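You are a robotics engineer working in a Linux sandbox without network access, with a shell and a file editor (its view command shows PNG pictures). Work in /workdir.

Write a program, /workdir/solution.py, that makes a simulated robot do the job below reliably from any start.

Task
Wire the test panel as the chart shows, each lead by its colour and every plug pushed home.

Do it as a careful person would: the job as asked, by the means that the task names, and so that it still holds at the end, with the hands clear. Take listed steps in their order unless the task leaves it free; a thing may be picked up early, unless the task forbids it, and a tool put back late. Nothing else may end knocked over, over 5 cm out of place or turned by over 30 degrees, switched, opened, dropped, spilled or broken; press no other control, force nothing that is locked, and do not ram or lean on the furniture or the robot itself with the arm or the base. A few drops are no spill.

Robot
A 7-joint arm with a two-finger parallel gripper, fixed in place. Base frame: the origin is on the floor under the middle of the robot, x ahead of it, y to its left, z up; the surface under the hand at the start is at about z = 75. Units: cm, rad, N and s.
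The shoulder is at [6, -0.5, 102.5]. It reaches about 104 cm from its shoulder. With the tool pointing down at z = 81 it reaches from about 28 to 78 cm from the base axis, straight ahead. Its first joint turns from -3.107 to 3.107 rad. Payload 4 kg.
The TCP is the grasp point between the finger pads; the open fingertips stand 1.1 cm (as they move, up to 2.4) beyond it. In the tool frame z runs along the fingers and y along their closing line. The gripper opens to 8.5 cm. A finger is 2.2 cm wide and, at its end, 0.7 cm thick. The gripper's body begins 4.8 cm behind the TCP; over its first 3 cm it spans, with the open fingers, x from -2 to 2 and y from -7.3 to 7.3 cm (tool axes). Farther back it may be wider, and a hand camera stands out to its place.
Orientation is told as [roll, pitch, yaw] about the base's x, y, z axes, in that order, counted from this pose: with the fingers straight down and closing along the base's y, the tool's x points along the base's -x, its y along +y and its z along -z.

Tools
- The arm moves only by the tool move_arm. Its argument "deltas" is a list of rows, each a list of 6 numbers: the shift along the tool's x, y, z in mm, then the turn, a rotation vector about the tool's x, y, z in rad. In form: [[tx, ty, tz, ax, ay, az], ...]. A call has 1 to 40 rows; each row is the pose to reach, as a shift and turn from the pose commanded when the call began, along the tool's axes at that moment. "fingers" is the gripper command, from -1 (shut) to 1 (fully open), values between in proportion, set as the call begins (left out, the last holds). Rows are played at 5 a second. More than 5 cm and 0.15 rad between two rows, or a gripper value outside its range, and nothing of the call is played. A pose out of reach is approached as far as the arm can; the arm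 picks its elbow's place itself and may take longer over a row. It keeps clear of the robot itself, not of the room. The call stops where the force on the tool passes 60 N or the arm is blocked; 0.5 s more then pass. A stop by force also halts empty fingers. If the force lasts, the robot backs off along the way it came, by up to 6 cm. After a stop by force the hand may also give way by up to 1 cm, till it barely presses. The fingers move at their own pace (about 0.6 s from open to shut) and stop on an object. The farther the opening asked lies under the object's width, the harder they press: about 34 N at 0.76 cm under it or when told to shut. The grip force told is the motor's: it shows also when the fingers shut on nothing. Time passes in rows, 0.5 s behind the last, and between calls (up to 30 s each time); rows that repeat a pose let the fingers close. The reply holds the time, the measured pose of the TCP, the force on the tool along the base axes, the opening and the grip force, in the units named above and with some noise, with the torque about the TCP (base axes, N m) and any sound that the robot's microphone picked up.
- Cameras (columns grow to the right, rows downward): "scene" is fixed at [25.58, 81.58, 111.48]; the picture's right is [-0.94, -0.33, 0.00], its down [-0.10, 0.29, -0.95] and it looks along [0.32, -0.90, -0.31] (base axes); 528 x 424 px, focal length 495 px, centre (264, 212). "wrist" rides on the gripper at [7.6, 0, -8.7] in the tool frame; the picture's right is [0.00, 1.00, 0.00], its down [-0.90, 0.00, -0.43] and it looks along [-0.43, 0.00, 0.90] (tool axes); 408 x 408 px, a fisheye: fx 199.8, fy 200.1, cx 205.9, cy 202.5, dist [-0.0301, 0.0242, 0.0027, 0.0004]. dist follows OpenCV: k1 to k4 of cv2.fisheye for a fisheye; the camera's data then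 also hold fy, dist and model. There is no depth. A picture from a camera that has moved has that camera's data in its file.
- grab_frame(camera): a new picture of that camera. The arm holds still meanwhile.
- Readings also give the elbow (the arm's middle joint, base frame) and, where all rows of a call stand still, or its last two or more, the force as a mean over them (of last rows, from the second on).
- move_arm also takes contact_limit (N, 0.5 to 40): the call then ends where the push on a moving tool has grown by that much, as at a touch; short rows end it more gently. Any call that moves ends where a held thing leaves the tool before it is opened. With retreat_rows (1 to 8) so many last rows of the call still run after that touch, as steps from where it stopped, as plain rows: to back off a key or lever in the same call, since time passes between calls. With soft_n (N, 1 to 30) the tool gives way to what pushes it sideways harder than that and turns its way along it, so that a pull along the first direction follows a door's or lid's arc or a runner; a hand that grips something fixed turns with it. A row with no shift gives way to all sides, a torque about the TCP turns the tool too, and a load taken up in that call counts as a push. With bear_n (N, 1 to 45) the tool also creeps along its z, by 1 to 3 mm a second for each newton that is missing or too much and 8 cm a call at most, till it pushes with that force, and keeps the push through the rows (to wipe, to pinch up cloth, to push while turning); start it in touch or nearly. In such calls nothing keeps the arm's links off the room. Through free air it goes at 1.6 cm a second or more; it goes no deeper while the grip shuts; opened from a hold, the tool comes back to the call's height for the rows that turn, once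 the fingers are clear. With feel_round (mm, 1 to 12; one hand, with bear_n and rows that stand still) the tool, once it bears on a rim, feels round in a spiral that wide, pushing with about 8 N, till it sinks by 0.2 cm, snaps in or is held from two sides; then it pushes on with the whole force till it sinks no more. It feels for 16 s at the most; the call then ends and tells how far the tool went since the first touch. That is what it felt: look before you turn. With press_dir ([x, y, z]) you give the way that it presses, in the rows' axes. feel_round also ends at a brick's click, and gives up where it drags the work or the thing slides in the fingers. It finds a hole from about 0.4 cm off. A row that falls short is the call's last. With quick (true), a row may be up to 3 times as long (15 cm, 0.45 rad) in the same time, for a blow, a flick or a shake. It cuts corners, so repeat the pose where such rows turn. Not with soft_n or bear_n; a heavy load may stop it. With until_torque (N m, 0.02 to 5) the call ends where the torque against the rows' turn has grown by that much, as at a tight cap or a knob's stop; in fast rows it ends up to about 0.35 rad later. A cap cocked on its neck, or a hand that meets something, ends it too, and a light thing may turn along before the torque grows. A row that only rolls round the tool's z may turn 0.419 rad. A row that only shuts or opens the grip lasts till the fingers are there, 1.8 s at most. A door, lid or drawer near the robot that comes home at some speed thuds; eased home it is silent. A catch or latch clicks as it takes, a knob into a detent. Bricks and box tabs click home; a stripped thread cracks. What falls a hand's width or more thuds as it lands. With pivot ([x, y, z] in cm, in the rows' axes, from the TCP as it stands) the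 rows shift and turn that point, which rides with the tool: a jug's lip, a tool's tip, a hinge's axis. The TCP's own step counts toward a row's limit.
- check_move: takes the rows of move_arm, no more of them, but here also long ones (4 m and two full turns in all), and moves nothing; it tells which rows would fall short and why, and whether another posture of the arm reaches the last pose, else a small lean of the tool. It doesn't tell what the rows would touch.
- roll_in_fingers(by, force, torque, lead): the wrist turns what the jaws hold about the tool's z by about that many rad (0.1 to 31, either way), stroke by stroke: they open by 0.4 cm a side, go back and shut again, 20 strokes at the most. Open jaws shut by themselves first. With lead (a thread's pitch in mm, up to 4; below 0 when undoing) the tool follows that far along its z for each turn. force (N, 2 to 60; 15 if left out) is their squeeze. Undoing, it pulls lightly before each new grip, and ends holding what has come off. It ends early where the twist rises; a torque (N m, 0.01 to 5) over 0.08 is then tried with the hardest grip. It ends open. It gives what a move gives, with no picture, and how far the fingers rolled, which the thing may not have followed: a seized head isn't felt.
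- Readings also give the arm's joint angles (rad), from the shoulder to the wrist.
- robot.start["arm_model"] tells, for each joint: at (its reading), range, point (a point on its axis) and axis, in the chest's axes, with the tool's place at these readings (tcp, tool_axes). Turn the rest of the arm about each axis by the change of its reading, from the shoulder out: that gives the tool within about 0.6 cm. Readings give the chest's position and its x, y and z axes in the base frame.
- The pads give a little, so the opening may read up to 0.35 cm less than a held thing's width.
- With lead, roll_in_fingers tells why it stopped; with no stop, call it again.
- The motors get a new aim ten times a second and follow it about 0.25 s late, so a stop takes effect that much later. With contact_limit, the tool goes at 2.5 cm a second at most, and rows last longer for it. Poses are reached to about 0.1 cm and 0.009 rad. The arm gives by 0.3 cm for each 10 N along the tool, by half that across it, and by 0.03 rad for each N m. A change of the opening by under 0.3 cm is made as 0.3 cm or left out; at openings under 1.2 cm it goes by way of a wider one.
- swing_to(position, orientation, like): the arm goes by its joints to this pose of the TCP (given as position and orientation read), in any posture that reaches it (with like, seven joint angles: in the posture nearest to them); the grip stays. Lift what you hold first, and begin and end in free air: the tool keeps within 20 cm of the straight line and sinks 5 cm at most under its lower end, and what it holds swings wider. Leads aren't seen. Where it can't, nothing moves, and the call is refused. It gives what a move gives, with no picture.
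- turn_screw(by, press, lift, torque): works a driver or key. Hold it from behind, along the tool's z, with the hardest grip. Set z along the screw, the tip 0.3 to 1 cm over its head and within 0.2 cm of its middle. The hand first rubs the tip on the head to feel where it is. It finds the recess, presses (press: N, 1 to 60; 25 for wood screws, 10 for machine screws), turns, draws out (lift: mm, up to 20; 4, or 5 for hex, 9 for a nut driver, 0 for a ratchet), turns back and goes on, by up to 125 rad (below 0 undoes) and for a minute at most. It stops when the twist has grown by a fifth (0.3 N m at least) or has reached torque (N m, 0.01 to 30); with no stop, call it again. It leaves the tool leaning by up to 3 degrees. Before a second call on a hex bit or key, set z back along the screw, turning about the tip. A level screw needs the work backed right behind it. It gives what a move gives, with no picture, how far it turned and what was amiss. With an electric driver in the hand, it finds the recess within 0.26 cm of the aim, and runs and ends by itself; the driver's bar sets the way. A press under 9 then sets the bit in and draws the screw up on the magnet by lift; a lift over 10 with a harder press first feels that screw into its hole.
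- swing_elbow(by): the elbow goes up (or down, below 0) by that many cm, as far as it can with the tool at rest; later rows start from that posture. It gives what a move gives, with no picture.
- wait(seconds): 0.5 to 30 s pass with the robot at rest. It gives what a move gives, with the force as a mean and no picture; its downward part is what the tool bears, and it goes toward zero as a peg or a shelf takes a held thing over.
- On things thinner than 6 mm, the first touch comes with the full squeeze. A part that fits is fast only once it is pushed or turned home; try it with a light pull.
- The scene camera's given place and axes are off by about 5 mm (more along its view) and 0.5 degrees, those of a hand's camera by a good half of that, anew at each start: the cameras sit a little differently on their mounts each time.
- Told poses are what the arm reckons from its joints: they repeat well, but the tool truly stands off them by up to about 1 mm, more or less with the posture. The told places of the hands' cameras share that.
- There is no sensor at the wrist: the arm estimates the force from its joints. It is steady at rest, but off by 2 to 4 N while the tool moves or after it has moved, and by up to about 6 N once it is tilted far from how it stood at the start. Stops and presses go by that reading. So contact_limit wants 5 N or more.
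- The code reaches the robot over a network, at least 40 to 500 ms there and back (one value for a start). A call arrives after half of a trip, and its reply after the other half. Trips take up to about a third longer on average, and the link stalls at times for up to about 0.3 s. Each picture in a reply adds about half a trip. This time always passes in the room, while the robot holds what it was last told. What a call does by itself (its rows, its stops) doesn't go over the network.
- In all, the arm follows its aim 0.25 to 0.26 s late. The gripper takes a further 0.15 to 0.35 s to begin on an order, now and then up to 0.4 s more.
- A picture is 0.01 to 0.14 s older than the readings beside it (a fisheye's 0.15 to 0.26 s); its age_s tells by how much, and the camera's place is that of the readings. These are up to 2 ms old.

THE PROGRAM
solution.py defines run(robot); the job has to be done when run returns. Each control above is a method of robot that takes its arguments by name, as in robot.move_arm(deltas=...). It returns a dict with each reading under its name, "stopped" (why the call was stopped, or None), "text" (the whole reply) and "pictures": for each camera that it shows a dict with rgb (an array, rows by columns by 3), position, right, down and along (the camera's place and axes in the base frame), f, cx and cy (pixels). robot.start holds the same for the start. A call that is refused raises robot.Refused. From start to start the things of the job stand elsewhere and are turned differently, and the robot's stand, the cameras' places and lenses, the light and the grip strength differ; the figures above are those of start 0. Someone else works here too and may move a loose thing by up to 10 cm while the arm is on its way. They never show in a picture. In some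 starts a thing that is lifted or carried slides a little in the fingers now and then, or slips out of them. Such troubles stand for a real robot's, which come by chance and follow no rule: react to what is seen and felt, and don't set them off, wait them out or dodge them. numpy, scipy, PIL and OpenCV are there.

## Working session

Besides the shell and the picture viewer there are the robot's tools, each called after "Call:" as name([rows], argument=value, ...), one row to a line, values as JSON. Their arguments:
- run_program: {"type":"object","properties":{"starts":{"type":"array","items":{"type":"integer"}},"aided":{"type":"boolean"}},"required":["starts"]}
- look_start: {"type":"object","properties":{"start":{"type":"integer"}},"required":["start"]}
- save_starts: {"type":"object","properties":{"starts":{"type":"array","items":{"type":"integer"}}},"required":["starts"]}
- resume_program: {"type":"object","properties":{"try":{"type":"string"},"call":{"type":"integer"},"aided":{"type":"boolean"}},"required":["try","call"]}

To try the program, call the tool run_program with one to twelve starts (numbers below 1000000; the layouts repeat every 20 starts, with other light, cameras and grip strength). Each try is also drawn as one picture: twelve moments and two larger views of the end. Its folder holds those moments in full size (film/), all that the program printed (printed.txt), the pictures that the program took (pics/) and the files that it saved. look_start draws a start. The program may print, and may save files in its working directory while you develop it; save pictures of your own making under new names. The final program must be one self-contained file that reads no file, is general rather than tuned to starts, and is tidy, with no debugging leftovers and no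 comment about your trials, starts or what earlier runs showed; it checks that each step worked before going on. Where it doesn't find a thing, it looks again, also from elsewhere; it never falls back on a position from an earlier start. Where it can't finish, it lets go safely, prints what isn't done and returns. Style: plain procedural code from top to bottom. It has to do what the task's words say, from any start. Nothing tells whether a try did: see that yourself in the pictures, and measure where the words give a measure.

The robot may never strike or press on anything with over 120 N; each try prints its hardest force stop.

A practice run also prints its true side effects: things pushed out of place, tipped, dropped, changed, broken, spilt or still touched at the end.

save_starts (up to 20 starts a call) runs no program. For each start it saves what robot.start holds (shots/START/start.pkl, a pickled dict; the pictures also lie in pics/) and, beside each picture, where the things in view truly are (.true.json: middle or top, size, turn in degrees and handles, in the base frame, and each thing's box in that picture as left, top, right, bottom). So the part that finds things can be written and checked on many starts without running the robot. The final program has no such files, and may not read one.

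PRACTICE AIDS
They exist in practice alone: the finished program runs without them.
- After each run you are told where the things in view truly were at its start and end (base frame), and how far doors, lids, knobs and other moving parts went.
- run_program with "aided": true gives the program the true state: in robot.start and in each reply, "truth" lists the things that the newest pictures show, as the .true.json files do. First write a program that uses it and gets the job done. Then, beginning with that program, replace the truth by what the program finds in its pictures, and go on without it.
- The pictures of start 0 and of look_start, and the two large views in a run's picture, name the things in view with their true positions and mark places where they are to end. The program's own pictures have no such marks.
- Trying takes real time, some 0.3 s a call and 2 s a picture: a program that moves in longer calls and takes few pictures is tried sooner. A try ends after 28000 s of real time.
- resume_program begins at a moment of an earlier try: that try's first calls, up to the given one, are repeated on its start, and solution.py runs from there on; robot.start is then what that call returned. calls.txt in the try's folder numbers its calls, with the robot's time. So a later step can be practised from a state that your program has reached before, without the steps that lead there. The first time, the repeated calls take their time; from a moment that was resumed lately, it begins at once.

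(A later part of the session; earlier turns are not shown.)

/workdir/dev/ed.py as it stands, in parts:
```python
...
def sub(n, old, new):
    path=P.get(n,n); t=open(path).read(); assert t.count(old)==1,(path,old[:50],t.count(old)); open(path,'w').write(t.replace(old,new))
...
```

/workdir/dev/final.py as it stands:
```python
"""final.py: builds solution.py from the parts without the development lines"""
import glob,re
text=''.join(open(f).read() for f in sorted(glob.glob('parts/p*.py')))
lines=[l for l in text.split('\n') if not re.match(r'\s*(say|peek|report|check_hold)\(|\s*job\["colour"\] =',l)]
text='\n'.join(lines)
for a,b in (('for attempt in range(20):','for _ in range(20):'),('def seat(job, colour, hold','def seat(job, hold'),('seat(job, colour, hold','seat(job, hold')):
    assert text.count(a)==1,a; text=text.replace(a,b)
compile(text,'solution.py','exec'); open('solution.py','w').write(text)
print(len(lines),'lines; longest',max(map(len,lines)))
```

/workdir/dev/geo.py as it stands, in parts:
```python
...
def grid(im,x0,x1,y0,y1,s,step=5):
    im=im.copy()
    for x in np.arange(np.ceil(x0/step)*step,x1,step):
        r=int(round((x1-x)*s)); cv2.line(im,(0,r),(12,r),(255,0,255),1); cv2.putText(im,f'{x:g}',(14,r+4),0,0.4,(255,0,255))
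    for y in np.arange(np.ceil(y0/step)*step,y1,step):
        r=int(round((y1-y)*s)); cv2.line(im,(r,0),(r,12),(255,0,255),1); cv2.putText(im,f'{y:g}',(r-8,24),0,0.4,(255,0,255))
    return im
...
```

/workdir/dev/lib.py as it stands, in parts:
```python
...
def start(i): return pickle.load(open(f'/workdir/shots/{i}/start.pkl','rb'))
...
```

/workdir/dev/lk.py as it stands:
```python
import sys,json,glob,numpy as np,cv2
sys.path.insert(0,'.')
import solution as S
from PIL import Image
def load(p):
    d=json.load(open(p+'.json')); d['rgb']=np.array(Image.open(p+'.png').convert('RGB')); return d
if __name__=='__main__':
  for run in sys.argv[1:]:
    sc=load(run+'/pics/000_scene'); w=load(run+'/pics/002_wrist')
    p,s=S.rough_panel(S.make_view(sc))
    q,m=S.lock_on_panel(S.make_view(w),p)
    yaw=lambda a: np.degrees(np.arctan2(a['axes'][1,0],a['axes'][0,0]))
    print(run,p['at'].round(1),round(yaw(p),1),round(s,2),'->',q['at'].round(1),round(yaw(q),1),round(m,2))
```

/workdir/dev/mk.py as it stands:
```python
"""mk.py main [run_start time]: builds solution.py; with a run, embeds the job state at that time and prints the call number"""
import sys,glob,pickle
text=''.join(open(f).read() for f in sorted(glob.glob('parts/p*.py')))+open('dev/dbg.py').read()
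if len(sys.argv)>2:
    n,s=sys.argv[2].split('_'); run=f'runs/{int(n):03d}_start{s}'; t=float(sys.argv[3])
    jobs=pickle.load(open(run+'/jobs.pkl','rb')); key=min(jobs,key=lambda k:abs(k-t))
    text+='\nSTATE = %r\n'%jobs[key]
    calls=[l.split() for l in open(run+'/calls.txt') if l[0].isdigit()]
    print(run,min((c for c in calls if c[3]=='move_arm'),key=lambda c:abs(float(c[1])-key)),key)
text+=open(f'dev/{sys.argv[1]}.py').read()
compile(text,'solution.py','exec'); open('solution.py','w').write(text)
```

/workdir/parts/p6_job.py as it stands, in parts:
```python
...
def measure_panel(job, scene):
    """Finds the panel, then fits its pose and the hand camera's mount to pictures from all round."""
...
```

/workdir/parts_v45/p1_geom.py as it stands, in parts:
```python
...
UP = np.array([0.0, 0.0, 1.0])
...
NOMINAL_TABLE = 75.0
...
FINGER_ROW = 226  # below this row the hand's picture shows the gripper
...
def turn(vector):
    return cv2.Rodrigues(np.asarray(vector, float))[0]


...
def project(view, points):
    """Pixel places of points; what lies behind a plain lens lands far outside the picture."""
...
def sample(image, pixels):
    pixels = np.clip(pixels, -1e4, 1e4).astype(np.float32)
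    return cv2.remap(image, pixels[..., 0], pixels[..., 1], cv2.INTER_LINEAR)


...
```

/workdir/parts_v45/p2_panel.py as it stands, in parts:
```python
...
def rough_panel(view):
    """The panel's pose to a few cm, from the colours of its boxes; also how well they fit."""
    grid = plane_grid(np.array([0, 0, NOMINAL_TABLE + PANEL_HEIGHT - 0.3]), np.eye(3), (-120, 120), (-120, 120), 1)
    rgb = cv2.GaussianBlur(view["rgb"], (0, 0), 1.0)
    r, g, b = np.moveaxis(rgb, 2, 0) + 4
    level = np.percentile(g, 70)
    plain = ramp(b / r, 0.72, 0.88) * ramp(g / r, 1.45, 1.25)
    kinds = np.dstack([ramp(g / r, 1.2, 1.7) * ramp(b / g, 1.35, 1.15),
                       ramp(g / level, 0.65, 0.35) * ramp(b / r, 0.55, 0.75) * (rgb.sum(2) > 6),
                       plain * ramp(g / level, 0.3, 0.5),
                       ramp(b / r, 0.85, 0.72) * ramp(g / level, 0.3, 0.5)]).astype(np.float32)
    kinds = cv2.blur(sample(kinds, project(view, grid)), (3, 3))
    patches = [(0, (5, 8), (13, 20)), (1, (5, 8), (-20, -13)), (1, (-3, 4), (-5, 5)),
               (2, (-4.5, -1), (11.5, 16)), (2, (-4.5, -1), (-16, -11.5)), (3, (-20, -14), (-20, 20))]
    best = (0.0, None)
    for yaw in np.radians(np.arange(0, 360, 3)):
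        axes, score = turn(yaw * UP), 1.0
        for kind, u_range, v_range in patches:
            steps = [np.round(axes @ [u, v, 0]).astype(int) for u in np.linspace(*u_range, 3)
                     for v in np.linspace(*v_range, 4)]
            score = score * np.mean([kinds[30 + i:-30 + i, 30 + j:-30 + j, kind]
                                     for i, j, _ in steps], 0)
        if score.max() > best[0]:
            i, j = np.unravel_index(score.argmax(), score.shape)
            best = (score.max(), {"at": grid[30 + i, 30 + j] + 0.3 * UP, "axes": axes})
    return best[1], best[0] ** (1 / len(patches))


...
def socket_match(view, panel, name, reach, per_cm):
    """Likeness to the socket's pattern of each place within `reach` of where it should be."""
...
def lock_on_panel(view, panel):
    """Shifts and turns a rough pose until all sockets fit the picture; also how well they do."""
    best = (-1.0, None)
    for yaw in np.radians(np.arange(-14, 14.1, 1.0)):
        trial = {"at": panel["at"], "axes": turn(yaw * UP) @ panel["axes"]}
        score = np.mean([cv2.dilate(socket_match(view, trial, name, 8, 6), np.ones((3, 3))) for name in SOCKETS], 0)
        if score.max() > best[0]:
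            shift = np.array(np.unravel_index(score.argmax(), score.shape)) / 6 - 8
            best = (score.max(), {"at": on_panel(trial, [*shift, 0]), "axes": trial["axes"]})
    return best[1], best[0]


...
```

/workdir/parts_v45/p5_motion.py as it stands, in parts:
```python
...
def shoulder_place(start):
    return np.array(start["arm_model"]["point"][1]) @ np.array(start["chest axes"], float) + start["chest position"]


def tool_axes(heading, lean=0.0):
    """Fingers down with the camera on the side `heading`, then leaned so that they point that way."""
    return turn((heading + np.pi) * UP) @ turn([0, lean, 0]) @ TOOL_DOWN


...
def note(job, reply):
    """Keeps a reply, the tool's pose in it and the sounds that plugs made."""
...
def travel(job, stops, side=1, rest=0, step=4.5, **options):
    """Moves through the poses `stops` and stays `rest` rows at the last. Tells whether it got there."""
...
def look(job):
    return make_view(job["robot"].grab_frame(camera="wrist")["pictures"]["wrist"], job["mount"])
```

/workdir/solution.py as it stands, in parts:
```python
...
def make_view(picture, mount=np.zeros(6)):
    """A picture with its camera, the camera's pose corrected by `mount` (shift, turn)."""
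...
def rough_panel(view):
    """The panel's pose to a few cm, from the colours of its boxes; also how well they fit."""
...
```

View /workdir/pics/s103.png

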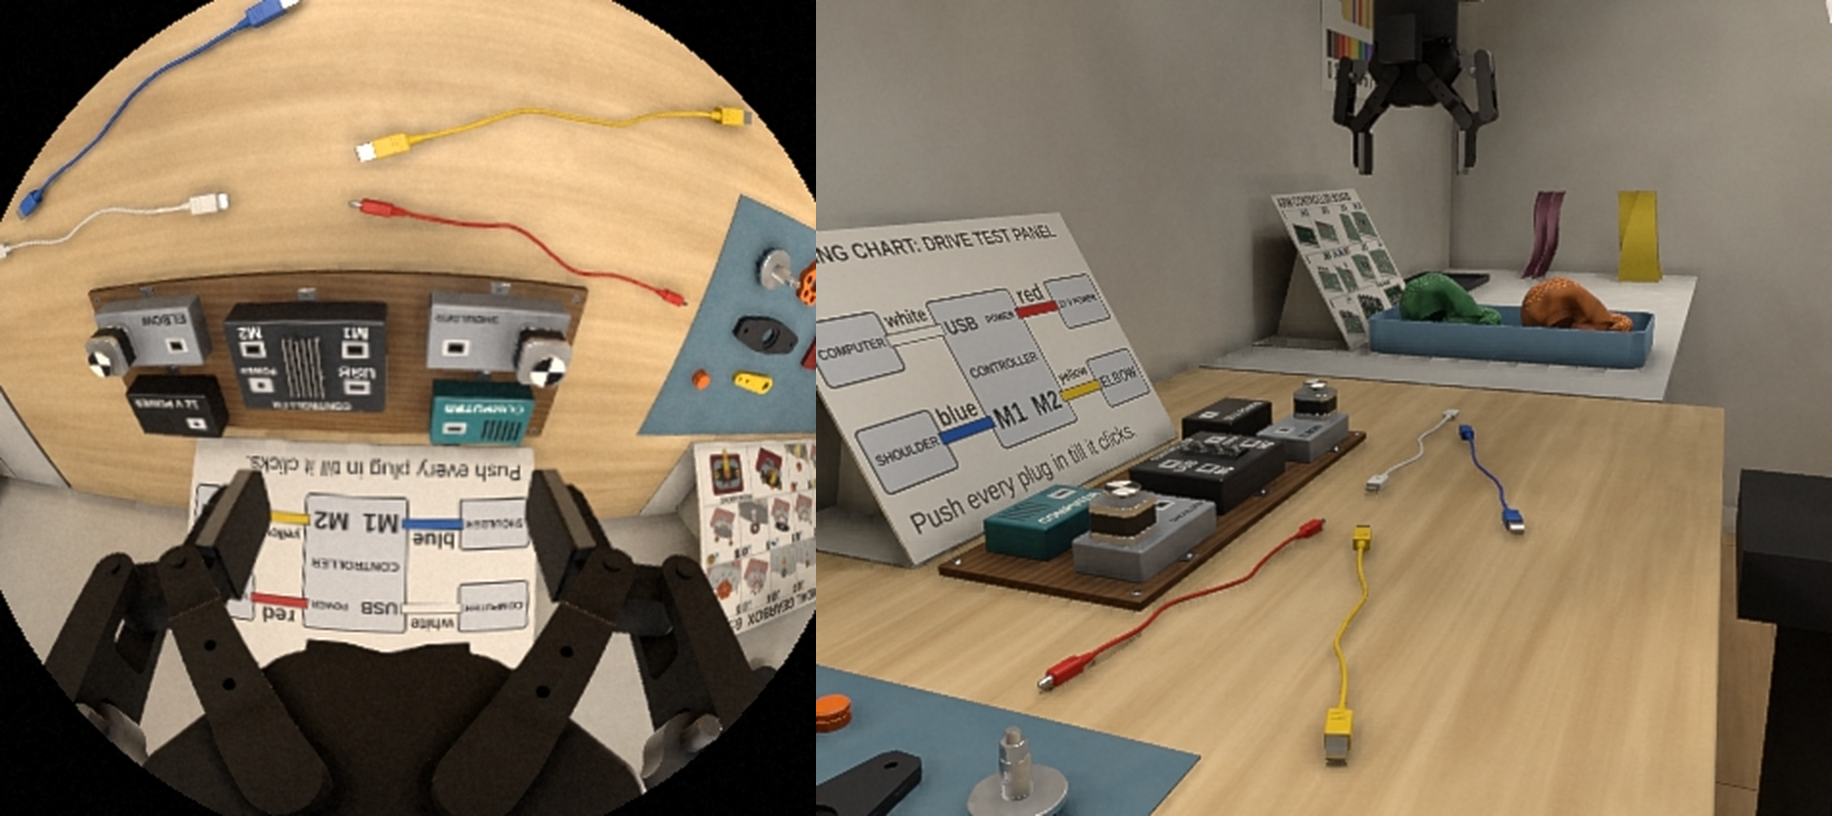

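Call:
save_starts(starts=[200,201,202,203,204,205,206,207,208,209,210,211,212,213,214,215,216,217,218,219])

```text
shots/200: start.pkl, pics/000_scene.true.json, pics/000_wrist.true.json
shots/201: start.pkl, pics/000_scene.true.json, pics/000_wrist.true.json
shots/202: start.pkl, pics/000_scene.true.json, pics/000_wrist.true.json
shots/203: start.pkl, pics/000_scene.true.json, pics/000_wrist.true.json
shots/204: start.pkl, pics/000_scene.true.json, pics/000_wrist.true.json
shots/205: start.pkl, pics/000_scene.true.json, pics/000_wrist.true.json
shots/206: start.pkl, pics/000_scene.true.json, pics/000_wrist.true.json
shots/207: start.pkl, pics/000_scene.true.json, pics/000_wrist.true.json
shots/208: start.pkl, pics/000_scene.true.json, pics/000_wrist.true.json
shots/209: start.pkl, pics/000_scene.true.json, pics/000_wrist.true.json
shots/210: start.pkl, pics/000_scene.true.json, pics/000_wrist.true.json
shots/211: start.pkl, pics/000_scene.true.json, pics/000_wrist.true.json
shots/212: start.pkl, pics/000_scene.true.json, pics/000_wrist.true.json
shots/213: start.pkl, pics/000_scene.true.json, pics/000_wrist.true.json
shots/214: start.pkl, pics/000_scene.true.json, pics/000_wrist.true.json
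shots/215: start.pkl, pics/000_scene.true.json, pics/000_wrist.true.json
shots/216: start.pkl, pics/000_scene.true.json, pics/000_wrist.true.json
shots/217: start.pkl, pics/000_scene.true.json, pics/000_wrist.true.json
shots/218: start.pkl, pics/000_scene.true.json, pics/000_wrist.true.json
shots/219: start.pkl, pics/000_scene.true.json, pics/000_wrist.true.json
```

Call:
save_starts(starts=[220,221,222,223,224,225,226,227,228,229,230,231,232,233,234,235,236,237,238,239])

```text
shots/220: start.pkl, pics/000_scene.true.json, pics/000_wrist.true.json
shots/221: start.pkl, pics/000_scene.true.json, pics/000_wrist.true.json
shots/222: start.pkl, pics/000_scene.true.json, pics/000_wrist.true.json
shots/223: start.pkl, pics/000_scene.true.json, pics/000_wrist.true.json
shots/224: start.pkl, pics/000_scene.true.json, pics/000_wrist.true.json
shots/225: start.pkl, pics/000_scene.true.json, pics/000_wrist.true.json
shots/226: start.pkl, pics/000_scene.true.json, pics/000_wrist.true.json
shots/227: start.pkl, pics/000_scene.true.json, pics/000_wrist.true.json
shots/228: start.pkl, pics/000_scene.true.json, pics/000_wrist.true.json
shots/229: start.pkl, pics/000_scene.true.json, pics/000_wrist.true.json
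shots/230: start.pkl, pics/000_scene.true.json, pics/000_wrist.true.json
shots/231: start.pkl, pics/000_scene.true.json, pics/000_wrist.true.json
shots/232: start.pkl, pics/000_scene.true.json, pics/000_wrist.true.json
shots/233: start.pkl, pics/000_scene.true.json, pics/000_wrist.true.json
shots/234: start.pkl, pics/000_scene.true.json, pics/000_wrist.true.json
shots/235: start.pkl, pics/000_scene.true.json, pics/000_wrist.true.json
shots/236: start.pkl, pics/000_scene.true.json, pics/000_wrist.true.json
shots/237: start.pkl, pics/000_scene.true.json, pics/000_wrist.true.json
shots/238: start.pkl, pics/000_scene.true.json, pics/000_wrist.true.json
shots/239: start.pkl, pics/000_scene.true.json, pics/000_wrist.true.json
```

Call:
save_starts(starts=[240,241,242,243,244,245,246,247,248,249,250,251,252,253,254,255,256,257,258,259])

```text
shots/240: start.pkl, pics/000_scene.true.json, pics/000_wrist.true.json
shots/241: start.pkl, pics/000_scene.true.json, pics/000_wrist.true.json
shots/242: start.pkl, pics/000_scene.true.json, pics/000_wrist.true.json
shots/243: start.pkl, pics/000_scene.true.json, pics/000_wrist.true.json
shots/244: start.pkl, pics/000_scene.true.json, pics/000_wrist.true.json
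shots/245: start.pkl, pics/000_scene.true.json, pics/000_wrist.true.json
shots/246: start.pkl, pics/000_scene.true.json, pics/000_wrist.true.json
shots/247: start.pkl, pics/000_scene.true.json, pics/000_wrist.true.json
shots/248: start.pkl, pics/000_scene.true.json, pics/000_wrist.true.json
shots/249: start.pkl, pics/000_scene.true.json, pics/000_wrist.true.json
shots/250: start.pkl, pics/000_scene.true.json, pics/000_wrist.true.json
shots/251: start.pkl, pics/000_scene.true.json, pics/000_wrist.true.json
shots/252: start.pkl, pics/000_scene.true.json, pics/000_wrist.true.json
shots/253: start.pkl, pics/000_scene.true.json, pics/000_wrist.true.json
shots/254: start.pkl, pics/000_scene.true.json, pics/000_wrist.true.json
shots/255: start.pkl, pics/000_scene.true.json, pics/000_wrist.true.json
shots/256: start.pkl, pics/000_scene.true.json, pics/000_wrist.true.json
shots/257: start.pkl, pics/000_scene.true.json, pics/000_wrist.true.json
shots/258: start.pkl, pics/000_scene.true.json, pics/000_wrist.true.json
shots/259: start.pkl, pics/000_scene.true.json, pics/000_wrist.true.json
```

Call:
save_starts(starts=[260,261,262,263,264,265,266,267,268,269,270,271,272,273,274,275,276,277,278,279])

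```text
shots/260: start.pkl, pics/000_scene.true.json, pics/000_wrist.true.json
shots/261: start.pkl, pics/000_scene.true.json, pics/000_wrist.true.json
shots/262: start.pkl, pics/000_scene.true.json, pics/000_wrist.true.json
shots/263: start.pkl, pics/000_scene.true.json, pics/000_wrist.true.json
shots/264: start.pkl, pics/000_scene.true.json, pics/000_wrist.true.json
shots/265: start.pkl, pics/000_scene.true.json, pics/000_wrist.true.json
shots/266: start.pkl, pics/000_scene.true.json, pics/000_wrist.true.json
shots/267: start.pkl, pics/000_scene.true.json, pics/000_wrist.true.json
shots/268: start.pkl, pics/000_scene.true.json, pics/000_wrist.true.json
shots/269: start.pkl, pics/000_scene.true.json, pics/000_wrist.true.json
shots/270: start.pkl, pics/000_scene.true.json, pics/000_wrist.true.json
shots/271: start.pkl, pics/000_scene.true.json, pics/000_wrist.true.json
shots/272: start.pkl, pics/000_scene.true.json, pics/000_wrist.true.json
shots/273: start.pkl, pics/000_scene.true.json, pics/000_wrist.true.json
shots/274: start.pkl, pics/000_scene.true.json, pics/000_wrist.true.json
shots/275: start.pkl, pics/000_scene.true.json, pics/000_wrist.true.json
shots/276: start.pkl, pics/000_scene.true.json, pics/000_wrist.true.json
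shots/277: start.pkl, pics/000_scene.true.json, pics/000_wrist.true.json
shots/278: start.pkl, pics/000_scene.true.json, pics/000_wrist.true.json
shots/279: start.pkl, pics/000_scene.true.json, pics/000_wrist.true.json
```

```bash
cd /workdir && cat > dev/lk2.py <<'EOF'
import sys,json,glob,pickle,numpy as np,cv2
sys.path.insert(0,'.')
import solution as S
from multiprocessing import Pool
yaw=lambda a: np.degrees(np.arctan2(a['axes'][1,0],a['axes'][0,0]))
def one(n):
    st=pickle.load(open(f'shots/{n}/start.pkl','rb'))
    p,s=S.rough_panel(S.make_view(st['pictures']['scene']))
    w,t=S.rough_panel(S.make_view(st['pictures']['wrist']))
    f=lambda p,s: f"{p['at'][0]:4.0f} {p['at'][1]:4.0f} {yaw(p):4.0f} s{s:.2f}" if p else 'none'
    return n,f(p,s),f(w,t),np.round(st['position']),np.round(st['orientation'][2],1),np.round(st['pictures']['scene']['position'])
if __name__=='__main__':
    ns=[k+b for k in range(20) for b in (0,200,220,240,260)]
    for r in Pool(4).map(one,ns): print(*r,sep=' | ')
EOF
nproc; time python3 dev/lk2.py
```

```text
2
0 |   65    9    3 s0.78 |   65    6    0 s0.85 | [ 50. -18. 102.] | 0.0 | [ 26.  82. 111.]
200 |   83  -89 -156 s0.76 |   65    5    0 s0.79 | [ 48. -16. 107.] | -0.0 | [ -0.  69. 108.]
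220 |   65    2    0 s0.79 |   66    7   -3 s0.72 | [ 50.   7. 104.] | -0.0 | [  15. -105.  140.]
240 |   63   10    0 s0.78 |   65    6   -3 s0.72 | [ 45.   7. 103.] | 0.0 | [ 11.  74. 117.]
260 |   65    4    0 s0.79 |   65    6    0 s0.80 | [ 42. -20. 110.] | 0.0 | [ 16. -70. 128.]
1 |   69   14    0 s0.82 |   69   16    0 s0.72 | [ 43.  17. 101.] | 0.0 | [ 32. -59. 109.]
201 |   69   13    0 s0.84 |   81   46   45 s0.51 | [ 45.  10. 104.] | 0.0 | [ 33. -58. 116.]
221 |   69   13    0 s0.79 |   70   16    0 s0.80 | [ 46.  -3. 103.] | 0.0 | [ 22. -55. 112.]
241 |   70   13    0 s0.80 |   66   18   -9 s0.68 | [ 35.  30. 107.] | 0.0 | [ 46. -62. 110.]
261 |   70   20    0 s0.82 |   70   17    0 s0.72 | [ 41.  21. 110.] | 0.0 | [ 42. 103. 109.]
2 |   64   15    0 s0.78 |   64   13    0 s0.73 | [ 36.  29. 108.] | 0.0 | [ 16.  82. 115.]
202 |   62    6    0 s0.80 |   65   12    0 s0.79 | [ 43.  17. 110.] | 0.0 | [  7. -60. 111.]
222 |   63   14    0 s0.80 |   65   10    0 s0.82 | [ 48. -25. 101.] | -0.0 | [ -2.  68. 120.]
242 |   63   14    0 s0.82 |   65   12    0 s0.77 | [ 43.  16. 107.] | 0.0 | [ 17.  81. 120.]
262 |   66   11    0 s0.74 |   65   12    0 s0.80 | [ 39.  15. 111.] | 0.0 | [ 31.  86. 120.]
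3 |   23  -61  -90 s0.81 |   42  -75  -33 s0.36 | [ -6. -37. 111.] | 0.0 | [ 90.  -2. 127.]
203 |   18  -57  -93 s0.81 |   21  -60  -90 s0.83 | [ 29. -36. 109.] | 0.0 | [-48.   4. 121.]
223 |   19  -59  -93 s0.72 |   20  -61  -90 s0.64 | [ 10. -36. 112.] | 0.0 | [-46.   4. 125.]
243 |   24  -58  -90 s0.77 |   90   49  -33 s0.47 | [ 47. -19. 104.] | -0.0 | [ 82.  15. 112.]
263 |   23  -61  -90 s0.84 |   46  -73  -54 s0.39 | [ -5. -37. 107.] | -0.0 | [100. -23. 127.]
4 |   61   11    0 s0.79 |   64    4    0 s0.74 | [ 45. -34. 103.] | 0.0 | [ -7.  64. 112.]
204 |   65    8    0 s0.83 |   65    7    0 s0.77 | [ 39.  24. 111.] | 0.0 | [ 14.  75. 123.]
224 |   64    9    0 s0.82 |   65    7    0 s0.77 | [ 37.  32. 107.] | 0.0 | [  8.  74. 117.]
244 |   63   13    3 s0.86 |   66    7    0 s0.76 | [ 35.  30. 107.] | 0.0 | [ 28.  86. 107.]
264 |   62   10    0 s0.84 |   64    8   -9 s0.67 | [ 23.  29. 112.] | 0.0 | [ 20.  79. 126.]
5 |   29  -60  -90 s0.84 |   26  -60  -87 s0.53 | [ -5. -37. 110.] | 0.0 | [ 98.  -6. 118.]
205 |   29  -59  -90 s0.83 |   43  -71  -45 s0.30 | [-11. -36. 112.] | 0.0 | [100.  -5. 118.]
225 |   26  -61  -84 s0.67 |   26  -61  -90 s0.75 | [ -0. -46. 105.] | 0.0 | [-31.   9. 112.]
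245 |   30  -60  -87 s0.70 |   22  -70  -57 s0.63 | [-10. -45. 101.] | 0.0 | [105. -15. 108.]
265 |   29  -59  -90 s0.77 |   33  -54 -123 s0.23 | [ 48. -25. 105.] | 0.0 | [ 90.   3. 123.]
6 |   28  -61  -87 s0.82 |   27  -59  -90 s0.80 | [ 27. -33. 105.] | 0.0 | [101. -31. 121.]
206 |   25  -59  -93 s0.82 |   26  -61  -90 s0.81 | [ 24. -39. 108.] | 0.0 | [-48.  -2. 110.]
226 |   30  -59  -90 s0.83 |   25  -61  -90 s0.36 | [ 11. -41. 108.] | 0.0 | [ 92.  -9. 123.]
246 |   28  -60  -90 s0.80 |   85  -58  -15 s0.43 | [ 47. -27. 107.] | 0.0 | [ 94.  -8. 117.]
266 |   29  -60  -90 s0.84 |   26  -59  -90 s0.76 | [ 32. -32. 104.] | 0.0 | [100. -31. 124.]
7 |   64   13    0 s0.81 |   64   11    0 s0.69 | [ 41.  11. 106.] | 0.0 | [ 28.  92. 120.]
207 |   64   14    0 s0.81 |   65   11    0 s0.81 | [ 46.  -0. 108.] | -0.0 | [  5.  81. 119.]
227 |   63   14    0 s0.79 |   65   11   -3 s0.71 | [ 45.  16. 104.] | 0.0 | [ 16.  90. 109.]
247 |   65   13    0 s0.84 |   64   11    0 s0.78 | [ 41.  17. 103.] | 0.0 | [ 24.  93. 112.]
267 |   65   13    0 s0.77 |   65   12    0 s0.70 | [ 38.  26. 112.] | 0.0 | [  9.  86. 110.]
8 |   68   20    0 s0.81 |   70   17    0 s0.83 | [ 43.  17. 111.] | 0.0 | [ 12.  80. 122.]
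208 |   68   19   -6 s0.80 |   67   19  -15 s0.71 | [ 32.  32. 108.] | 0.0 | [  1.  73. 119.]
228 |   69   15    0 s0.77 |   87   14   60 s0.69 | [ 41. -20. 111.] | 0.0 | [ 14. -55. 122.]
248 |   70   18    0 s0.84 |   65   24  -33 s0.55 | [ 28.  37. 105.] | -0.0 | [ 32.  92. 117.]
268 |   70   21    3 s0.85 |   62   71   54 s0.54 | [ 25.  42. 104.] | 0.0 | [ 36.  95. 119.]
9 |   64   13   -3 s0.78 |   65   16    0 s0.74 | [ 46.   1. 109.] | 0.0 | [ 30. -62. 110.]
209 |   64   20    0 s0.85 |   65   15   -3 s0.66 | [ 51.  14. 102.] | 0.0 | [ 21.  96. 122.]
229 |   62   21    0 s0.85 |   65   17    0 s0.83 | [ 43.  20. 110.] | 0.0 | [ 14.  96. 111.]
249 |   62   14    0 s0.80 |   65   16    0 s0.86 | [ 45. -15. 111.] | 0.0 | [  1. -42. 129.]
269 |   64   17    0 s0.72 |   65   16    0 s0.78 | [ 46.   1. 103.] | 0.0 | [-10. -36. 117.]
10 |   60   21    0 s0.82 |   58   72   60 s0.56 | [ 23.  44. 102.] | 0.0 | [  6.  87. 108.]
210 |   65   17    0 s0.79 |   64   17    0 s0.60 | [ 45.   8. 111.] | 0.0 | [ 17.  86. 123.]
230 |   61   13    0 s0.74 |   63   16    0 s0.66 | [ 29.  36. 104.] | -0.0 | [ -2. -47. 114.]
250 |   65   20    0 s0.83 |   59   24  -33 s0.61 | [ 21.  37. 105.] | 0.0 | [ 33.  92. 125.]
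270 |   63   21    0 s0.84 |   64   17    0 s0.55 | [ 45.   9. 109.] | 0.0 | [ 21.  90. 117.]
11 |   21  -59  -90 s0.79 |   21  -61  -90 s0.77 | [ 23. -40. 106.] | -0.0 | [-42.  -8. 116.]
211 |   26  -60  -87 s0.84 |   22  -59  -90 s0.75 | [ 28. -31. 101.] | 0.0 | [ 98. -13. 109.]
231 |   19  -56  -93 s0.70 |   20  -60  -90 s0.67 | [ 14. -41. 109.] | 0.0 | [-33.   7. 106.]
251 |   26  -58  -90 s0.83 | none | [-14. -35. 105.] | -0.0 | [ 90.  -5. 112.]
271 |   21  -61  -90 s0.83 |   21  -60  -90 s0.79 | [ 27. -26. 111.] | 0.0 | [-42. -17. 127.]
12 |   65   19    0 s0.85 |   66   17    0 s0.72 | [ 39.  33. 105.] | 0.0 | [ 41.  96. 121.]
212 |   65   19    0 s0.83 |   66   17   -3 s0.72 | [ 47.  19. 104.] | 0.0 | [ 27.  94. 116.]
232 |   63   19    0 s0.77 |   65   15    0 s0.75 | [ 42. -18. 107.] | 0.0 | [ -1.  75. 123.]
252 |   64   19    0 s0.75 |   80   13   54 s0.76 | [ 40. -22. 110.] | 0.0 | [ -6.  73. 120.]
272 |   63   21    0 s0.73 |   66   15    0 s0.79 | [ 52. -17. 103.] | 0.0 | [-21. 102. 134.]
13 |   66   16    0 s0.78 |   64   20   -9 s0.73 | [ 19.  32. 110.] | 0.0 | [ -3. -51. 110.]
213 |   62   20    0 s0.77 |   65   16    0 s0.78 | [ 46.  -5. 103.] | 0.0 | [ -5.  77. 115.]
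233 |   63   20    0 s0.84 |   66   16    0 s0.86 | [ 48. -17. 105.] | 0.0 | [  1. 117. 138.]
253 |   62   19    0 s0.78 |   64   17    0 s0.52 | [ 45.  10. 105.] | 0.0 | [  0.  81. 118.]
273 |   64   20    0 s0.83 |   63   17   -9 s0.73 | [ 35.  25. 103.] | 0.0 | [ 15.  89. 121.]
14 |   64   29    0 s0.84 |   64   26    0 s0.73 | [ 41.  11. 110.] | 0.0 | [ 16.  98. 123.]
214 |   63   24   -3 s0.70 |   65   25    0 s0.85 | [ 45. -12. 108.] | 0.0 | [ 22. -54. 108.]
234 |   63   24    0 s0.84 |   65   26    0 s0.84 | [ 46.  -5. 111.] | 0.0 | [ 13. -42. 128.]
254 |   63   25    0 s0.76 |   63   27    0 s0.65 | [ 21.  31. 110.] | 0.0 | [ -5. -33. 123.]
274 |   66   28    0 s0.77 |   64   25    0 s0.77 | [ 41.  -9. 110.] | 0.0 | [ 14. -46. 120.]
15 |   70    7   -6 s0.77 |   69    7   -6 s0.64 | [ 42.  18. 110.] | 0.0 | [ -1.  67. 116.]
215 |   71    8    0 s0.83 |   85    4   60 s0.79 | [ 45. -26. 104.] | 0.0 | [ 47.  87. 122.]
235 |   69    2   -3 s0.81 |   62   10  -18 s0.59 | [ 32.  33. 103.] | 0.0 | [ 22. -77. 109.]
255 |   67   12    0 s0.80 |   70    5    0 s0.59 | [ 46.   2. 110.] | 0.0 | [  9.  75. 116.]
275 |   67    1   -3 s0.86 |   69    5    0 s0.76 | [ 46.  14. 102.] | -0.0 | [ 11. -71. 108.]
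16 |   65   24    0 s0.85 |   65   21    0 s0.75 | [ 45.   3. 111.] | 0.0 | [ 17. 137. 133.]
216 |   63   25    0 s0.77 |   65   22    0 s0.72 | [ 46.   4. 109.] | 0.0 | [ -8.  88. 113.]
236 |   64   27    3 s0.74 |   65   22    0 s0.54 | [ 47.  27. 104.] | 0.0 | [  1. 132. 128.]
256 |   63   26    0 s0.84 |   66   20    0 s0.83 | [ 47. -13. 111.] | 0.0 | [ 13. 103. 109.]
276 |   65   23    0 s0.85 |   64   22    0 s0.78 | [ 38.  26. 112.] | 0.0 | [ 24. 100. 132.]
17 |   65   21    3 s0.85 |   65   16    0 s0.69 | [ 43.  -1. 110.] | 0.0 | [ 37.  96. 119.]
217 |   64   16    0 s0.85 |   65   16    0 s0.82 | [ 45.  -8. 109.] | 0.0 | [ 21. -63. 113.]
237 |   63   13    0 s0.75 |   65   16    0 s0.77 | [ 53.   1. 104.] | -0.0 | [  9. -56. 116.]
257 |   67   19    0 s0.82 |   66   16    0 s0.78 | [ 46.  -2. 104.] | -0.0 | [  8.  83. 123.]
277 |   63   21    0 s0.84 |   65   16    0 s0.80 | [ 44. -12. 112.] | 0.0 | [ 28.  95. 115.]
18 |   27  -59  -90 s0.84 |   19  -60  -90 s0.69 | [-12. -42. 106.] | -0.0 | [101. -30. 112.]
218 |   20  -58  -90 s0.80 |   51  -77  -36 s0.59 | [ -0. -38. 111.] | 0.0 | [-34.  12. 111.]
238 |   20  -61  -90 s0.78 |   21  -61  -87 s0.55 | [  7. -45. 106.] | 0.0 | [-42.  -4. 126.]
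258 |   24  -60  -90 s0.78 |   21  -60  -90 s0.83 | [ 19. -39. 106.] | 0.0 | [ 84.   1. 122.]
278 |   25  -59  -87 s0.75 |   80  -58  -15 s0.49 | [ 47. -33. 101.] | -0.0 | [101. -28. 109.]
19 |   18  -61  -90 s0.82 |   86  -56   -9 s0.51 | [ 46. -23. 107.] | 0.0 | [-60. -28. 121.]
219 |   20  -60  -90 s0.77 |   90   74  -51 s0.47 | [  8. -37. 111.] | 0.0 | [-48.  -0. 121.]
239 |   20  -59  -90 s0.81 |  -33  -78 -162 s0.18 | [ -8. -37. 110.] | 0.0 | [-52.  -6. 120.]
259 |   26  -58  -90 s0.82 |   23  -60  -90 s0.74 | [ 33. -39. 103.] | 0.0 | [ 93.  -1. 113.]
279 |   20  -58  -93 s0.78 |   21  -61  -90 s0.70 | [ 17. -43. 103.] | -0.0 | [-45.   8. 110.]
real	1m15.565s
user	2m23.147s
sys	0m1.908s
```

View /workdir/shots/200/pics/000_scene.png

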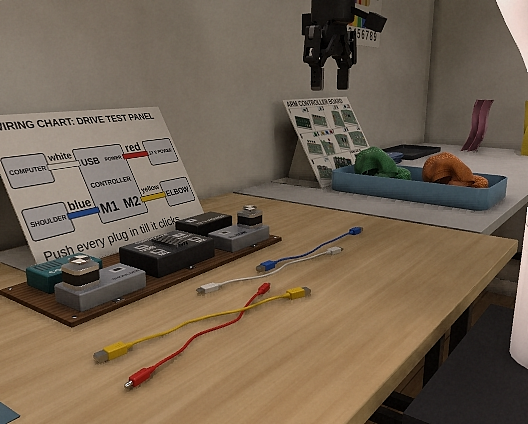

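```bash
cd /workdir && cat dev/ed.py && grep -n "def rough_panel" -A32 parts/p*.py | head -5; grep -n "def measure_panel" -A28 parts/p*.py; grep -n "^def run" -A25 parts/p*.py; cat dev/main3.py
```

```text
import re
P={int(f[7]):f for f in __import__('glob').glob('parts/p*.py')}
def sub(n, old, new):
    path=P.get(n,n); t=open(path).read(); assert t.count(old)==1,(path,old[:50],t.count(old)); open(path,'w').write(t.replace(old,new))
def func(n, name, new):
    path=P.get(n,n); t=open(path).read(); i=t.index('def %s('%name); m=re.search(r'\n\n\n|\Z', t[i:])
    open(path,'w').write(t[:i]+new.strip('\n')+(t[i+m.start():] or '\n'))
parts/p2_panel.py:5:def rough_panel(view):
parts/p2_panel.py-6-    """The panel's pose to a few cm, from the colours of its boxes; also how well they fit."""
parts/p2_panel.py-7-    grid = plane_grid(np.array([0, 0, NOMINAL_TABLE + PANEL_HEIGHT - 0.3]), np.eye(3), (-120, 120), (-120, 120), 1)
parts/p2_panel.py-8-    rgb = cv2.GaussianBlur(view["rgb"], (0, 0), 1.0)
parts/p2_panel.py-9-    r, g, b = np.moveaxis(rgb, 2, 0) + 4
parts/p6_job.py:5:def measure_panel(job, scene):
parts/p6_job.py-6-    """Finds the panel, then fits its pose and the hand camera's mount to pictures from all round."""
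parts/p6_job.py-7-    job["panel"], score = rough_panel(make_view(scene))
parts/p6_job.py-8-    if score < 0.15:
parts/p6_job.py-9-        return None
parts/p6_job.py-10-    side = np.sign(job["winding"])
parts/p6_job.py-11-    travel(job, [panel_pose(job, [-6, 0, 21], np.pi, -0.3)], side, rest=2)
parts/p6_job.py-12-    views = [look(job)]
parts/p6_job.py-13-    job["panel"], match = lock_on_panel(views[0], job["panel"])
parts/p6_job.py-14-    if match < 0.6:
parts/p6_job.py-15-        return None
parts/p6_job.py-16-    for point, swing, lean in [([0, 0, 9], np.pi, -0.6), ([0, -8 * side, 11], side * np.pi / 2, 0), ([-8, 0, 10], 0, 0),
parts/p6_job.py-17-                               ([-3, 0, 7], 0, 0.55), ([0, 8 * side, 11], -side * np.pi / 2, 0)]:
parts/p6_job.py-18-        travel(job, [panel_pose(job, point, swing, lean)], side, rest=2)
parts/p6_job.py-19-        views.append(look(job))
parts/p6_job.py-20-    job["panel"], job["mount"], count, error = adjust([view["raw"] for view in views], job["panel"])
parts/p6_job.py-21-    job["table"] = job["panel"]["at"][2] - PANEL_HEIGHT
parts/p6_job.py-22-    job["gains"] = colour_gains(views, job["panel"])
parts/p6_job.py-23-    say("panel", job["panel"]["at"], score, match, count, error, job["gains"])
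parts/p6_job.py-24-    return views[4] if count >= 16 and error < 0.5 else None
parts/p6_job.py-25-
parts/p6_job.py-26-
parts/p6_job.py-27-def read_chart(job, view):
parts/p6_job.py-28-    """The sockets for each colour. White and red fit one link each; the chart's bars tell the other two."""
parts/p6_job.py-29-    foot = on_panel(job["panel"], [13, 0, -PANEL_HEIGHT])
parts/p6_job.py-30-    sheet = job["panel"]["axes"] @ turn([0, -0.94, 0])
parts/p6_job.py-31-    left, right = (project(view, plane_grid(foot, sheet, (3, 16), span, 3)) for span in ((2, 18), (-18, -2)))
parts/p6_job.py-32-    bars = colour_map(view, "blue", job["gains"]) - colour_map(view, "yellow", job["gains"])
parts/p6_job.py-33-    balance = sample(bars, left).sum() - sample(bars, right).sum()
parts/p6_job.py:458:def run(robot):
parts/p6_job.py-459-    job = {"robot": robot, "shoulder": shoulder_place(robot.start), "mount": np.zeros(6), "heard": set(),
parts/p6_job.py-460-           "seated": set(), "tried": np.zeros(3), "width": 3.0, "rng": np.random.default_rng(0)}
parts/p6_job.py-461-    note(job, robot.start)
parts/p6_job.py-462-    view = measure_panel(job, robot.start["pictures"]["scene"])
parts/p6_job.py-463-    for _ in range(2):
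parts/p6_job.py-464-        view = view or measure_panel(job, robot.grab_frame(camera="scene")["pictures"]["scene"])
parts/p6_job.py-465-    if not view:
parts/p6_job.py-466-        print("Nothing is wired: the panel was not found.")
parts/p6_job.py-467-        return
parts/p6_job.py-468-    job["leads"] = read_chart(job, view)
parts/p6_job.py-469-    wire_panel(job)
parts/p6_job.py-470-    missing = [socket for socket in SOCKETS if socket not in job["seated"]]
parts/p6_job.py-471-    print("Not done, no plug in: " + ", ".join(missing) if missing else "All four leads are plugged in.")


_run = run


def run(robot):
    try:
        _run(robot)
    except Exception as error:
        log(traceback.format_exc())
        print("CRASH", repr(error)[:100])
    dump()
```

```bash
cd /workdir && cp -r parts parts_v46 && python3 - <<'EOF'
import sys; sys.path.insert(0,'dev')
from ed import *
sub(2,'''    """The panel's pose to a few cm, from the colours of its boxes; also how well they fit."""''',
'''    """The panel's rough pose, within reach and facing the robot, from the colours of its boxes; also how well they fit."""''')
sub(2,'''    best = (0.0, None)
    for yaw in np.radians(np.arange(0, 360, 3)):
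        axes, score = turn(yaw * UP), 1.0
''','''    best, places = (0.0, None), grid[30:-30, 30:-30]
    radius = np.hypot(places[..., 0], places[..., 1])
    for yaw in np.radians(np.arange(0, 360, 3)):
        axes = turn(yaw * UP)
        score = (radius > 45) & (radius < 88) & (places @ axes[:, 0] > 0.7 * radius)
''')
sub(2,'{"at": grid[30 + i, 30 + j] + 0.3 * UP','{"at": places[i, j] + 0.3 * UP')
sub(2,'socket_match(view, trial, name, 8, 6)','socket_match(view, trial, name, 16, 6)')
sub(2,'score.shape)) / 6 - 8','score.shape)) / 6 - 16')
sub(6,'''def measure_panel(job, scene):
    """Finds the panel, then fits its pose and the hand camera's mount to pictures from all round."""
    job["panel"], score = rough_panel(make_view(scene))
    if score < 0.15:
''','''def measure_panel(job, first_view):
    """Spots the panel in a picture, then fits its pose and the hand camera's mount to pictures from all round.

    Returns the picture that shows the chart, or None.
    """
    job["panel"], score = rough_panel(first_view)
    if score < 0.5:
''')
sub(6,'''def read_chart(job, view):''','''def find_panel(job):
    """Looks for the panel with the scene camera, then with the hand's as it goes round. Returns the chart's picture, or None."""
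    view = measure_panel(job, make_view(job["robot"].start["pictures"]["scene"])) or measure_panel(job, look(job))
    bearings = [-1.4, -0.7, 0.0, 0.7]
    while bearings and not view:
        bearing = min(bearings, key=lambda bearing: abs(bearing - np.arctan2(*job["tool"][0][1::-1])))
        bearings.remove(bearing)
        arc = np.linspace(np.arctan2(*job["tool"][0][1::-1]), bearing, 4)[1:]
        travel(job, [(turn(a * UP) @ [48, 0, NOMINAL_TABLE + 30], tool_axes(a, 0.6)) for a in arc], rest=2)
        view = measure_panel(job, look(job))
    return view


def read_chart(job, view):''')
sub(6,'''    view = measure_panel(job, robot.start["pictures"]["scene"])
    for _ in range(2):
        view = view or measure_panel(job, robot.grab_frame(camera="scene")["pictures"]["scene"])
''','''    view = find_panel(job)
''')
EOF
python3 dev/final.py && python3 dev/lk2.py | awk -F'|' '{print $1"|"$2"|"$3}' | paste - - ; python3 dev/lk.py runs/046_start10* runs/045* runs/041*
```

```text
1234 lines; longest 138
0 |   65    9    3 s0.78 |   65    6    0 s0.85 	200 |   62   11    0 s0.75 |   65    5    0 s0.79 
220 |   65    2    0 s0.79 |   66    7   -3 s0.72 	240 |   63   10    0 s0.78 |   65    6   -3 s0.72 
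260 |   65    4    0 s0.79 |   65    6    0 s0.80 	1 |   69   14    0 s0.82 |   69   16    0 s0.72 
201 |   69   13    0 s0.84 |   69   16    0 s0.46 	221 |   69   13    0 s0.79 |   70   16    0 s0.80 
241 |   70   13    0 s0.80 |   66   18   -9 s0.68 	261 |   70   20    0 s0.82 |   70   17    0 s0.72 
2 |   64   15    0 s0.78 |   64   13    0 s0.73 	202 |   62    6    0 s0.80 |   65   12    0 s0.79 
222 |   63   14    0 s0.80 |   65   10    0 s0.82 	242 |   63   14    0 s0.82 |   65   12    0 s0.77 
262 |   66   11    0 s0.74 |   65   12    0 s0.80 	3 |   23  -61  -90 s0.81 |   42  -75  -33 s0.36 
203 |   18  -57  -93 s0.81 |   21  -60  -90 s0.83 	223 |   19  -59  -93 s0.72 |   20  -61  -90 s0.64 
243 |   24  -58  -90 s0.77 |   29  -51 -105 s0.07 	263 |   23  -61  -90 s0.84 |   46  -73  -54 s0.39 
4 |   61   11    0 s0.79 |   64    4    0 s0.74 	204 |   65    8    0 s0.83 |   65    7    0 s0.77 
224 |   64    9    0 s0.82 |   65    7    0 s0.77 	244 |   63   13    3 s0.86 |   66    7    0 s0.76 
264 |   62   10    0 s0.84 |   64    8   -9 s0.67 	5 |   29  -60  -90 s0.84 |   26  -60  -87 s0.53 
205 |   29  -59  -90 s0.83 |   43  -71  -45 s0.30 	225 |   26  -61  -84 s0.67 |   26  -61  -90 s0.75 
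245 |   30  -60  -87 s0.70 |   22  -70  -57 s0.63 	265 |   29  -59  -90 s0.77 |   34  -62  -99 s0.20 
6 |   28  -61  -87 s0.82 |   27  -59  -90 s0.80 	206 |   25  -59  -93 s0.82 |   26  -61  -90 s0.81 
226 |   30  -59  -90 s0.83 |   25  -61  -90 s0.36 	246 |   28  -60  -90 s0.80 |   32  -56 -105 s0.36 
266 |   29  -60  -90 s0.84 |   26  -59  -90 s0.76 	7 |   64   13    0 s0.81 |   64   11    0 s0.69 
207 |   64   14    0 s0.81 |   65   11    0 s0.81 	227 |   63   14    0 s0.79 |   65   11   -3 s0.71 
247 |   65   13    0 s0.84 |   64   11    0 s0.78 	267 |   65   13    0 s0.77 |   65   12    0 s0.70 
8 |   68   20    0 s0.81 |   70   17    0 s0.83 	208 |   68   19   -6 s0.80 |   67   19  -15 s0.71 
228 |   69   15    0 s0.77 |   70   15    0 s0.67 	248 |   70   18    0 s0.84 |   67   23  -24 s0.53 
268 |   70   21    3 s0.85 |   70   45    9 s0.43 	9 |   64   13   -3 s0.78 |   65   16    0 s0.74 
209 |   64   20    0 s0.85 |   65   15   -3 s0.66 	229 |   62   21    0 s0.85 |   65   17    0 s0.83 
249 |   62   14    0 s0.80 |   65   16    0 s0.86 	269 |   64   17    0 s0.72 |   65   16    0 s0.78 
10 |   60   21    0 s0.82 |   67    9   18 s0.54 	210 |   65   17    0 s0.79 |   64   17    0 s0.60 
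230 |   61   13    0 s0.74 |   63   16    0 s0.66 	250 |   65   20    0 s0.83 |   59   23  -24 s0.59 
270 |   63   21    0 s0.84 |   64   17    0 s0.55 	11 |   21  -59  -90 s0.79 |   21  -61  -90 s0.77 
211 |   26  -60  -87 s0.84 |   22  -59  -90 s0.75 	231 |   19  -56  -93 s0.70 |   20  -60  -90 s0.67 
251 |   26  -58  -90 s0.83 | none 	271 |   21  -61  -90 s0.83 |   21  -60  -90 s0.79 
12 |   65   19    0 s0.85 |   66   17    0 s0.72 	212 |   65   19    0 s0.83 |   66   17   -3 s0.72 
232 |   63   19    0 s0.77 |   65   15    0 s0.75 	252 |   64   19    0 s0.75 |   80   13   54 s0.76 
272 |   63   21    0 s0.73 |   66   15    0 s0.79 	13 |   66   16    0 s0.78 |   64   20   -9 s0.73 
213 |   62   20    0 s0.77 |   65   16    0 s0.78 	233 |   63   20    0 s0.84 |   66   16    0 s0.86 
253 |   62   19    0 s0.78 |   64   17    0 s0.52 	273 |   64   20    0 s0.83 |   63   17   -9 s0.73 
14 |   64   29    0 s0.84 |   64   26    0 s0.73 	214 |   63   24   -3 s0.70 |   65   25    0 s0.85 
234 |   63   24    0 s0.84 |   65   26    0 s0.84 	254 |   63   25    0 s0.76 |   63   27    0 s0.65 
274 |   66   28    0 s0.77 |   64   25    0 s0.77 	15 |   70    7   -6 s0.77 |   69    7   -6 s0.64 
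215 |   71    8    0 s0.83 |   83    4   48 s0.66 	235 |   69    2   -3 s0.81 |   62   10  -18 s0.59 
255 |   67   12    0 s0.80 |   70    5    0 s0.59 	275 |   67    1   -3 s0.86 |   69    5    0 s0.76 
16 |   65   24    0 s0.85 |   65   21    0 s0.75 	216 |   63   25    0 s0.77 |   65   22    0 s0.72 
236 |   64   27    3 s0.74 |   65   22    0 s0.54 	256 |   63   26    0 s0.84 |   66   20    0 s0.83 
276 |   65   23    0 s0.85 |   64   22    0 s0.78 	17 |   65   21    3 s0.85 |   65   16    0 s0.69 
217 |   64   16    0 s0.85 |   65   16    0 s0.82 	237 |   63   13    0 s0.75 |   65   16    0 s0.77 
257 |   67   19    0 s0.82 |   66   16    0 s0.78 	277 |   63   21    0 s0.84 |   65   16    0 s0.80 
18 |   27  -59  -90 s0.84 |   19  -60  -90 s0.69 	218 |   20  -58  -90 s0.80 |   46  -60  -93 s0.46 
238 |   20  -61  -90 s0.78 |   21  -61  -87 s0.55 	258 |   24  -60  -90 s0.78 |   21  -60  -90 s0.83 
278 |   25  -59  -87 s0.75 |   47  -59  -90 s0.31 	19 |   18  -61  -90 s0.82 |   48  -57  -90 s0.31 
219 |   20  -60  -90 s0.77 |   17  -61  -87 s0.43 	239 |   20  -59  -90 s0.81 |  -33  -76 -159 s0.16 
259 |   26  -58  -90 s0.82 |   23  -60  -90 s0.74 	279 |   20  -58  -93 s0.78 |   21  -61  -90 s0.70 
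runs/046_start100 [64.   6.  79.4] 0.0 0.77 -> [67.   6.5 79.4] 0.0 0.93
runs/046_start101 [68.  13.  79.4] 0.0 0.84 -> [71.5 16.8 79.4] 0.0 0.91
runs/046_start102 [63.  15.  79.4] 0.0 0.81 -> [66.5 11.8 79.4] 0.0 0.9
runs/046_start103 [ 30.  -57.   79.4] -87.0 0.82 -> [ 20.8 -62.   79.4] -90.0 0.93
runs/046_start104 [65.   5.  79.4] 0.0 0.7 -> [66.9  7.1 79.4] -1.0 0.91
runs/046_start105 [ 31.  -59.   79.4] -87.0 0.83 -> [ 26.3 -61.7  79.4] -90.0 0.91
runs/046_start106 [ 25.  -58.   79.4] -93.0 0.83 -> [ 26.8 -61.5  79.4] -90.0 0.88
runs/046_start107 [62.  16.  79.4] 0.0 0.82 -> [66.8 11.5 79.4] 0.0 0.92
runs/046_start108 [70.  15.  79.4] 0.0 0.79 -> [71.7 16.8 79.4] 0.0 0.92
runs/046_start109 [62.  21.  79.4] 0.0 0.84 -> [67.2 16.5 79.4] 0.0 0.92
runs/045_start1 [69.  14.  79.4] 0.0 0.82 -> [71.3 16.8 79.4] 0.0 0.91
runs/045_start13 [66.  16.  79.4] 0.0 0.78 -> [66.7 17.  79.4] 0.0 0.89
runs/045_start14 [64.  29.  79.4] 0.0 0.84 -> [66.3 27.  79.4] 0.0 0.91
runs/045_start18 [ 27.  -59.   79.4] -90.0 0.84 -> [ 21.7 -61.5  79.4] -90.0 0.92
runs/045_start19 [ 18.  -61.   79.4] -90.0 0.82 -> [ 21.8 -61.8  79.4] -90.0 0.89
runs/045_start2 [64.  15.  79.4] 0.0 0.78 -> [66.3 12.  79.4] 0.0 0.86
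runs/045_start4 [61.  11.  79.4] 0.0 0.79 -> [66.7  6.7 79.4] 0.0 0.9
runs/045_start5 [ 29.  -60.   79.4] -90.0 0.84 -> [ 26.8 -61.3  79.4] -90.0 0.94
runs/041_start10 [60.  21.  79.4] 0.0 0.82 -> [66.2 16.7 79.4] 0.0 0.89
runs/041_start13 [66.  16.  79.4] 0.0 0.78 -> [66.8 17.  79.4] 1.0 0.9
runs/041_start16 [65.  24.  79.4] 0.0 0.85 -> [66.6 22.  79.4] -1.0 0.9
runs/041_start17 [65.  21.  79.4] 3.0 0.85 -> [66.3 16.7 79.4] 0.0 0.92
runs/041_start18 [ 27.  -59.   79.4] -90.0 0.84 -> [ 21.7 -61.7  79.4] -90.0 0.93
runs/041_start19 [ 18.  -61.   79.4] -90.0 0.82 -> [ 21.8 -61.8  79.4] -90.0 0.89
```

```bash
cd /workdir && python3 - <<'EOF'
import sys; sys.path.insert(0,'dev')
from ed import *
sub(2,'''    kinds = cv2.blur(sample(kinds, project(view, grid)), (3, 3))
''','''    if view["fisheye"]:
        kinds[FINGER_ROW:] = 0
    kinds = cv2.blur(sample(kinds, project(view, grid)), (3, 3))
''')
EOF
python3 dev/final.py && python3 dev/lk2.py | awk -F'|' '{print $1"|"$3}' | awk '$NF>="s0.50"' | paste - - - - 
cat > dev/main9.py <<'EOF'


def run(robot):
    global rough_panel
    job = {"robot": robot, "shoulder": shoulder_place(robot.start), "mount": np.zeros(6), "heard": set(),
           "seated": set(), "tried": np.zeros(3), "width": 3.0, "rng": np.random.default_rng(0)}
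    note(job, robot.start)
    real, n = rough_panel, [0]

    def fake(view):
        n[0] += 1
        p, s = real(view)
        print(n[0], np.round(job["tool"][0]), p and np.round(p["at"]), round(float(s), 2), job["reply"].get("stopped"))
        return (p, s) if n[0] > 2 else (None, 0.0)
    rough_panel = fake
    view = find_panel(job)
    print("found", bool(view), job["panel"] and np.round(job["panel"]["at"], 2), view and read_chart(job, view))
EOF
python3 dev/mk.py main9
```

```text
1236 lines; longest 138
203 |   21  -60  -90 s0.83 	6 |   26  -59  -90 s0.64 	206 |   25  -61  -90 s0.61 	266 |   26  -60  -90 s0.75 
11 |   20  -60  -90 s0.66 	211 |   22  -60  -87 s0.70 	271 |   21  -60  -90 s0.79 	258 |   20  -60  -90 s0.58 
259 |   23  -60  -90 s0.74 			
```

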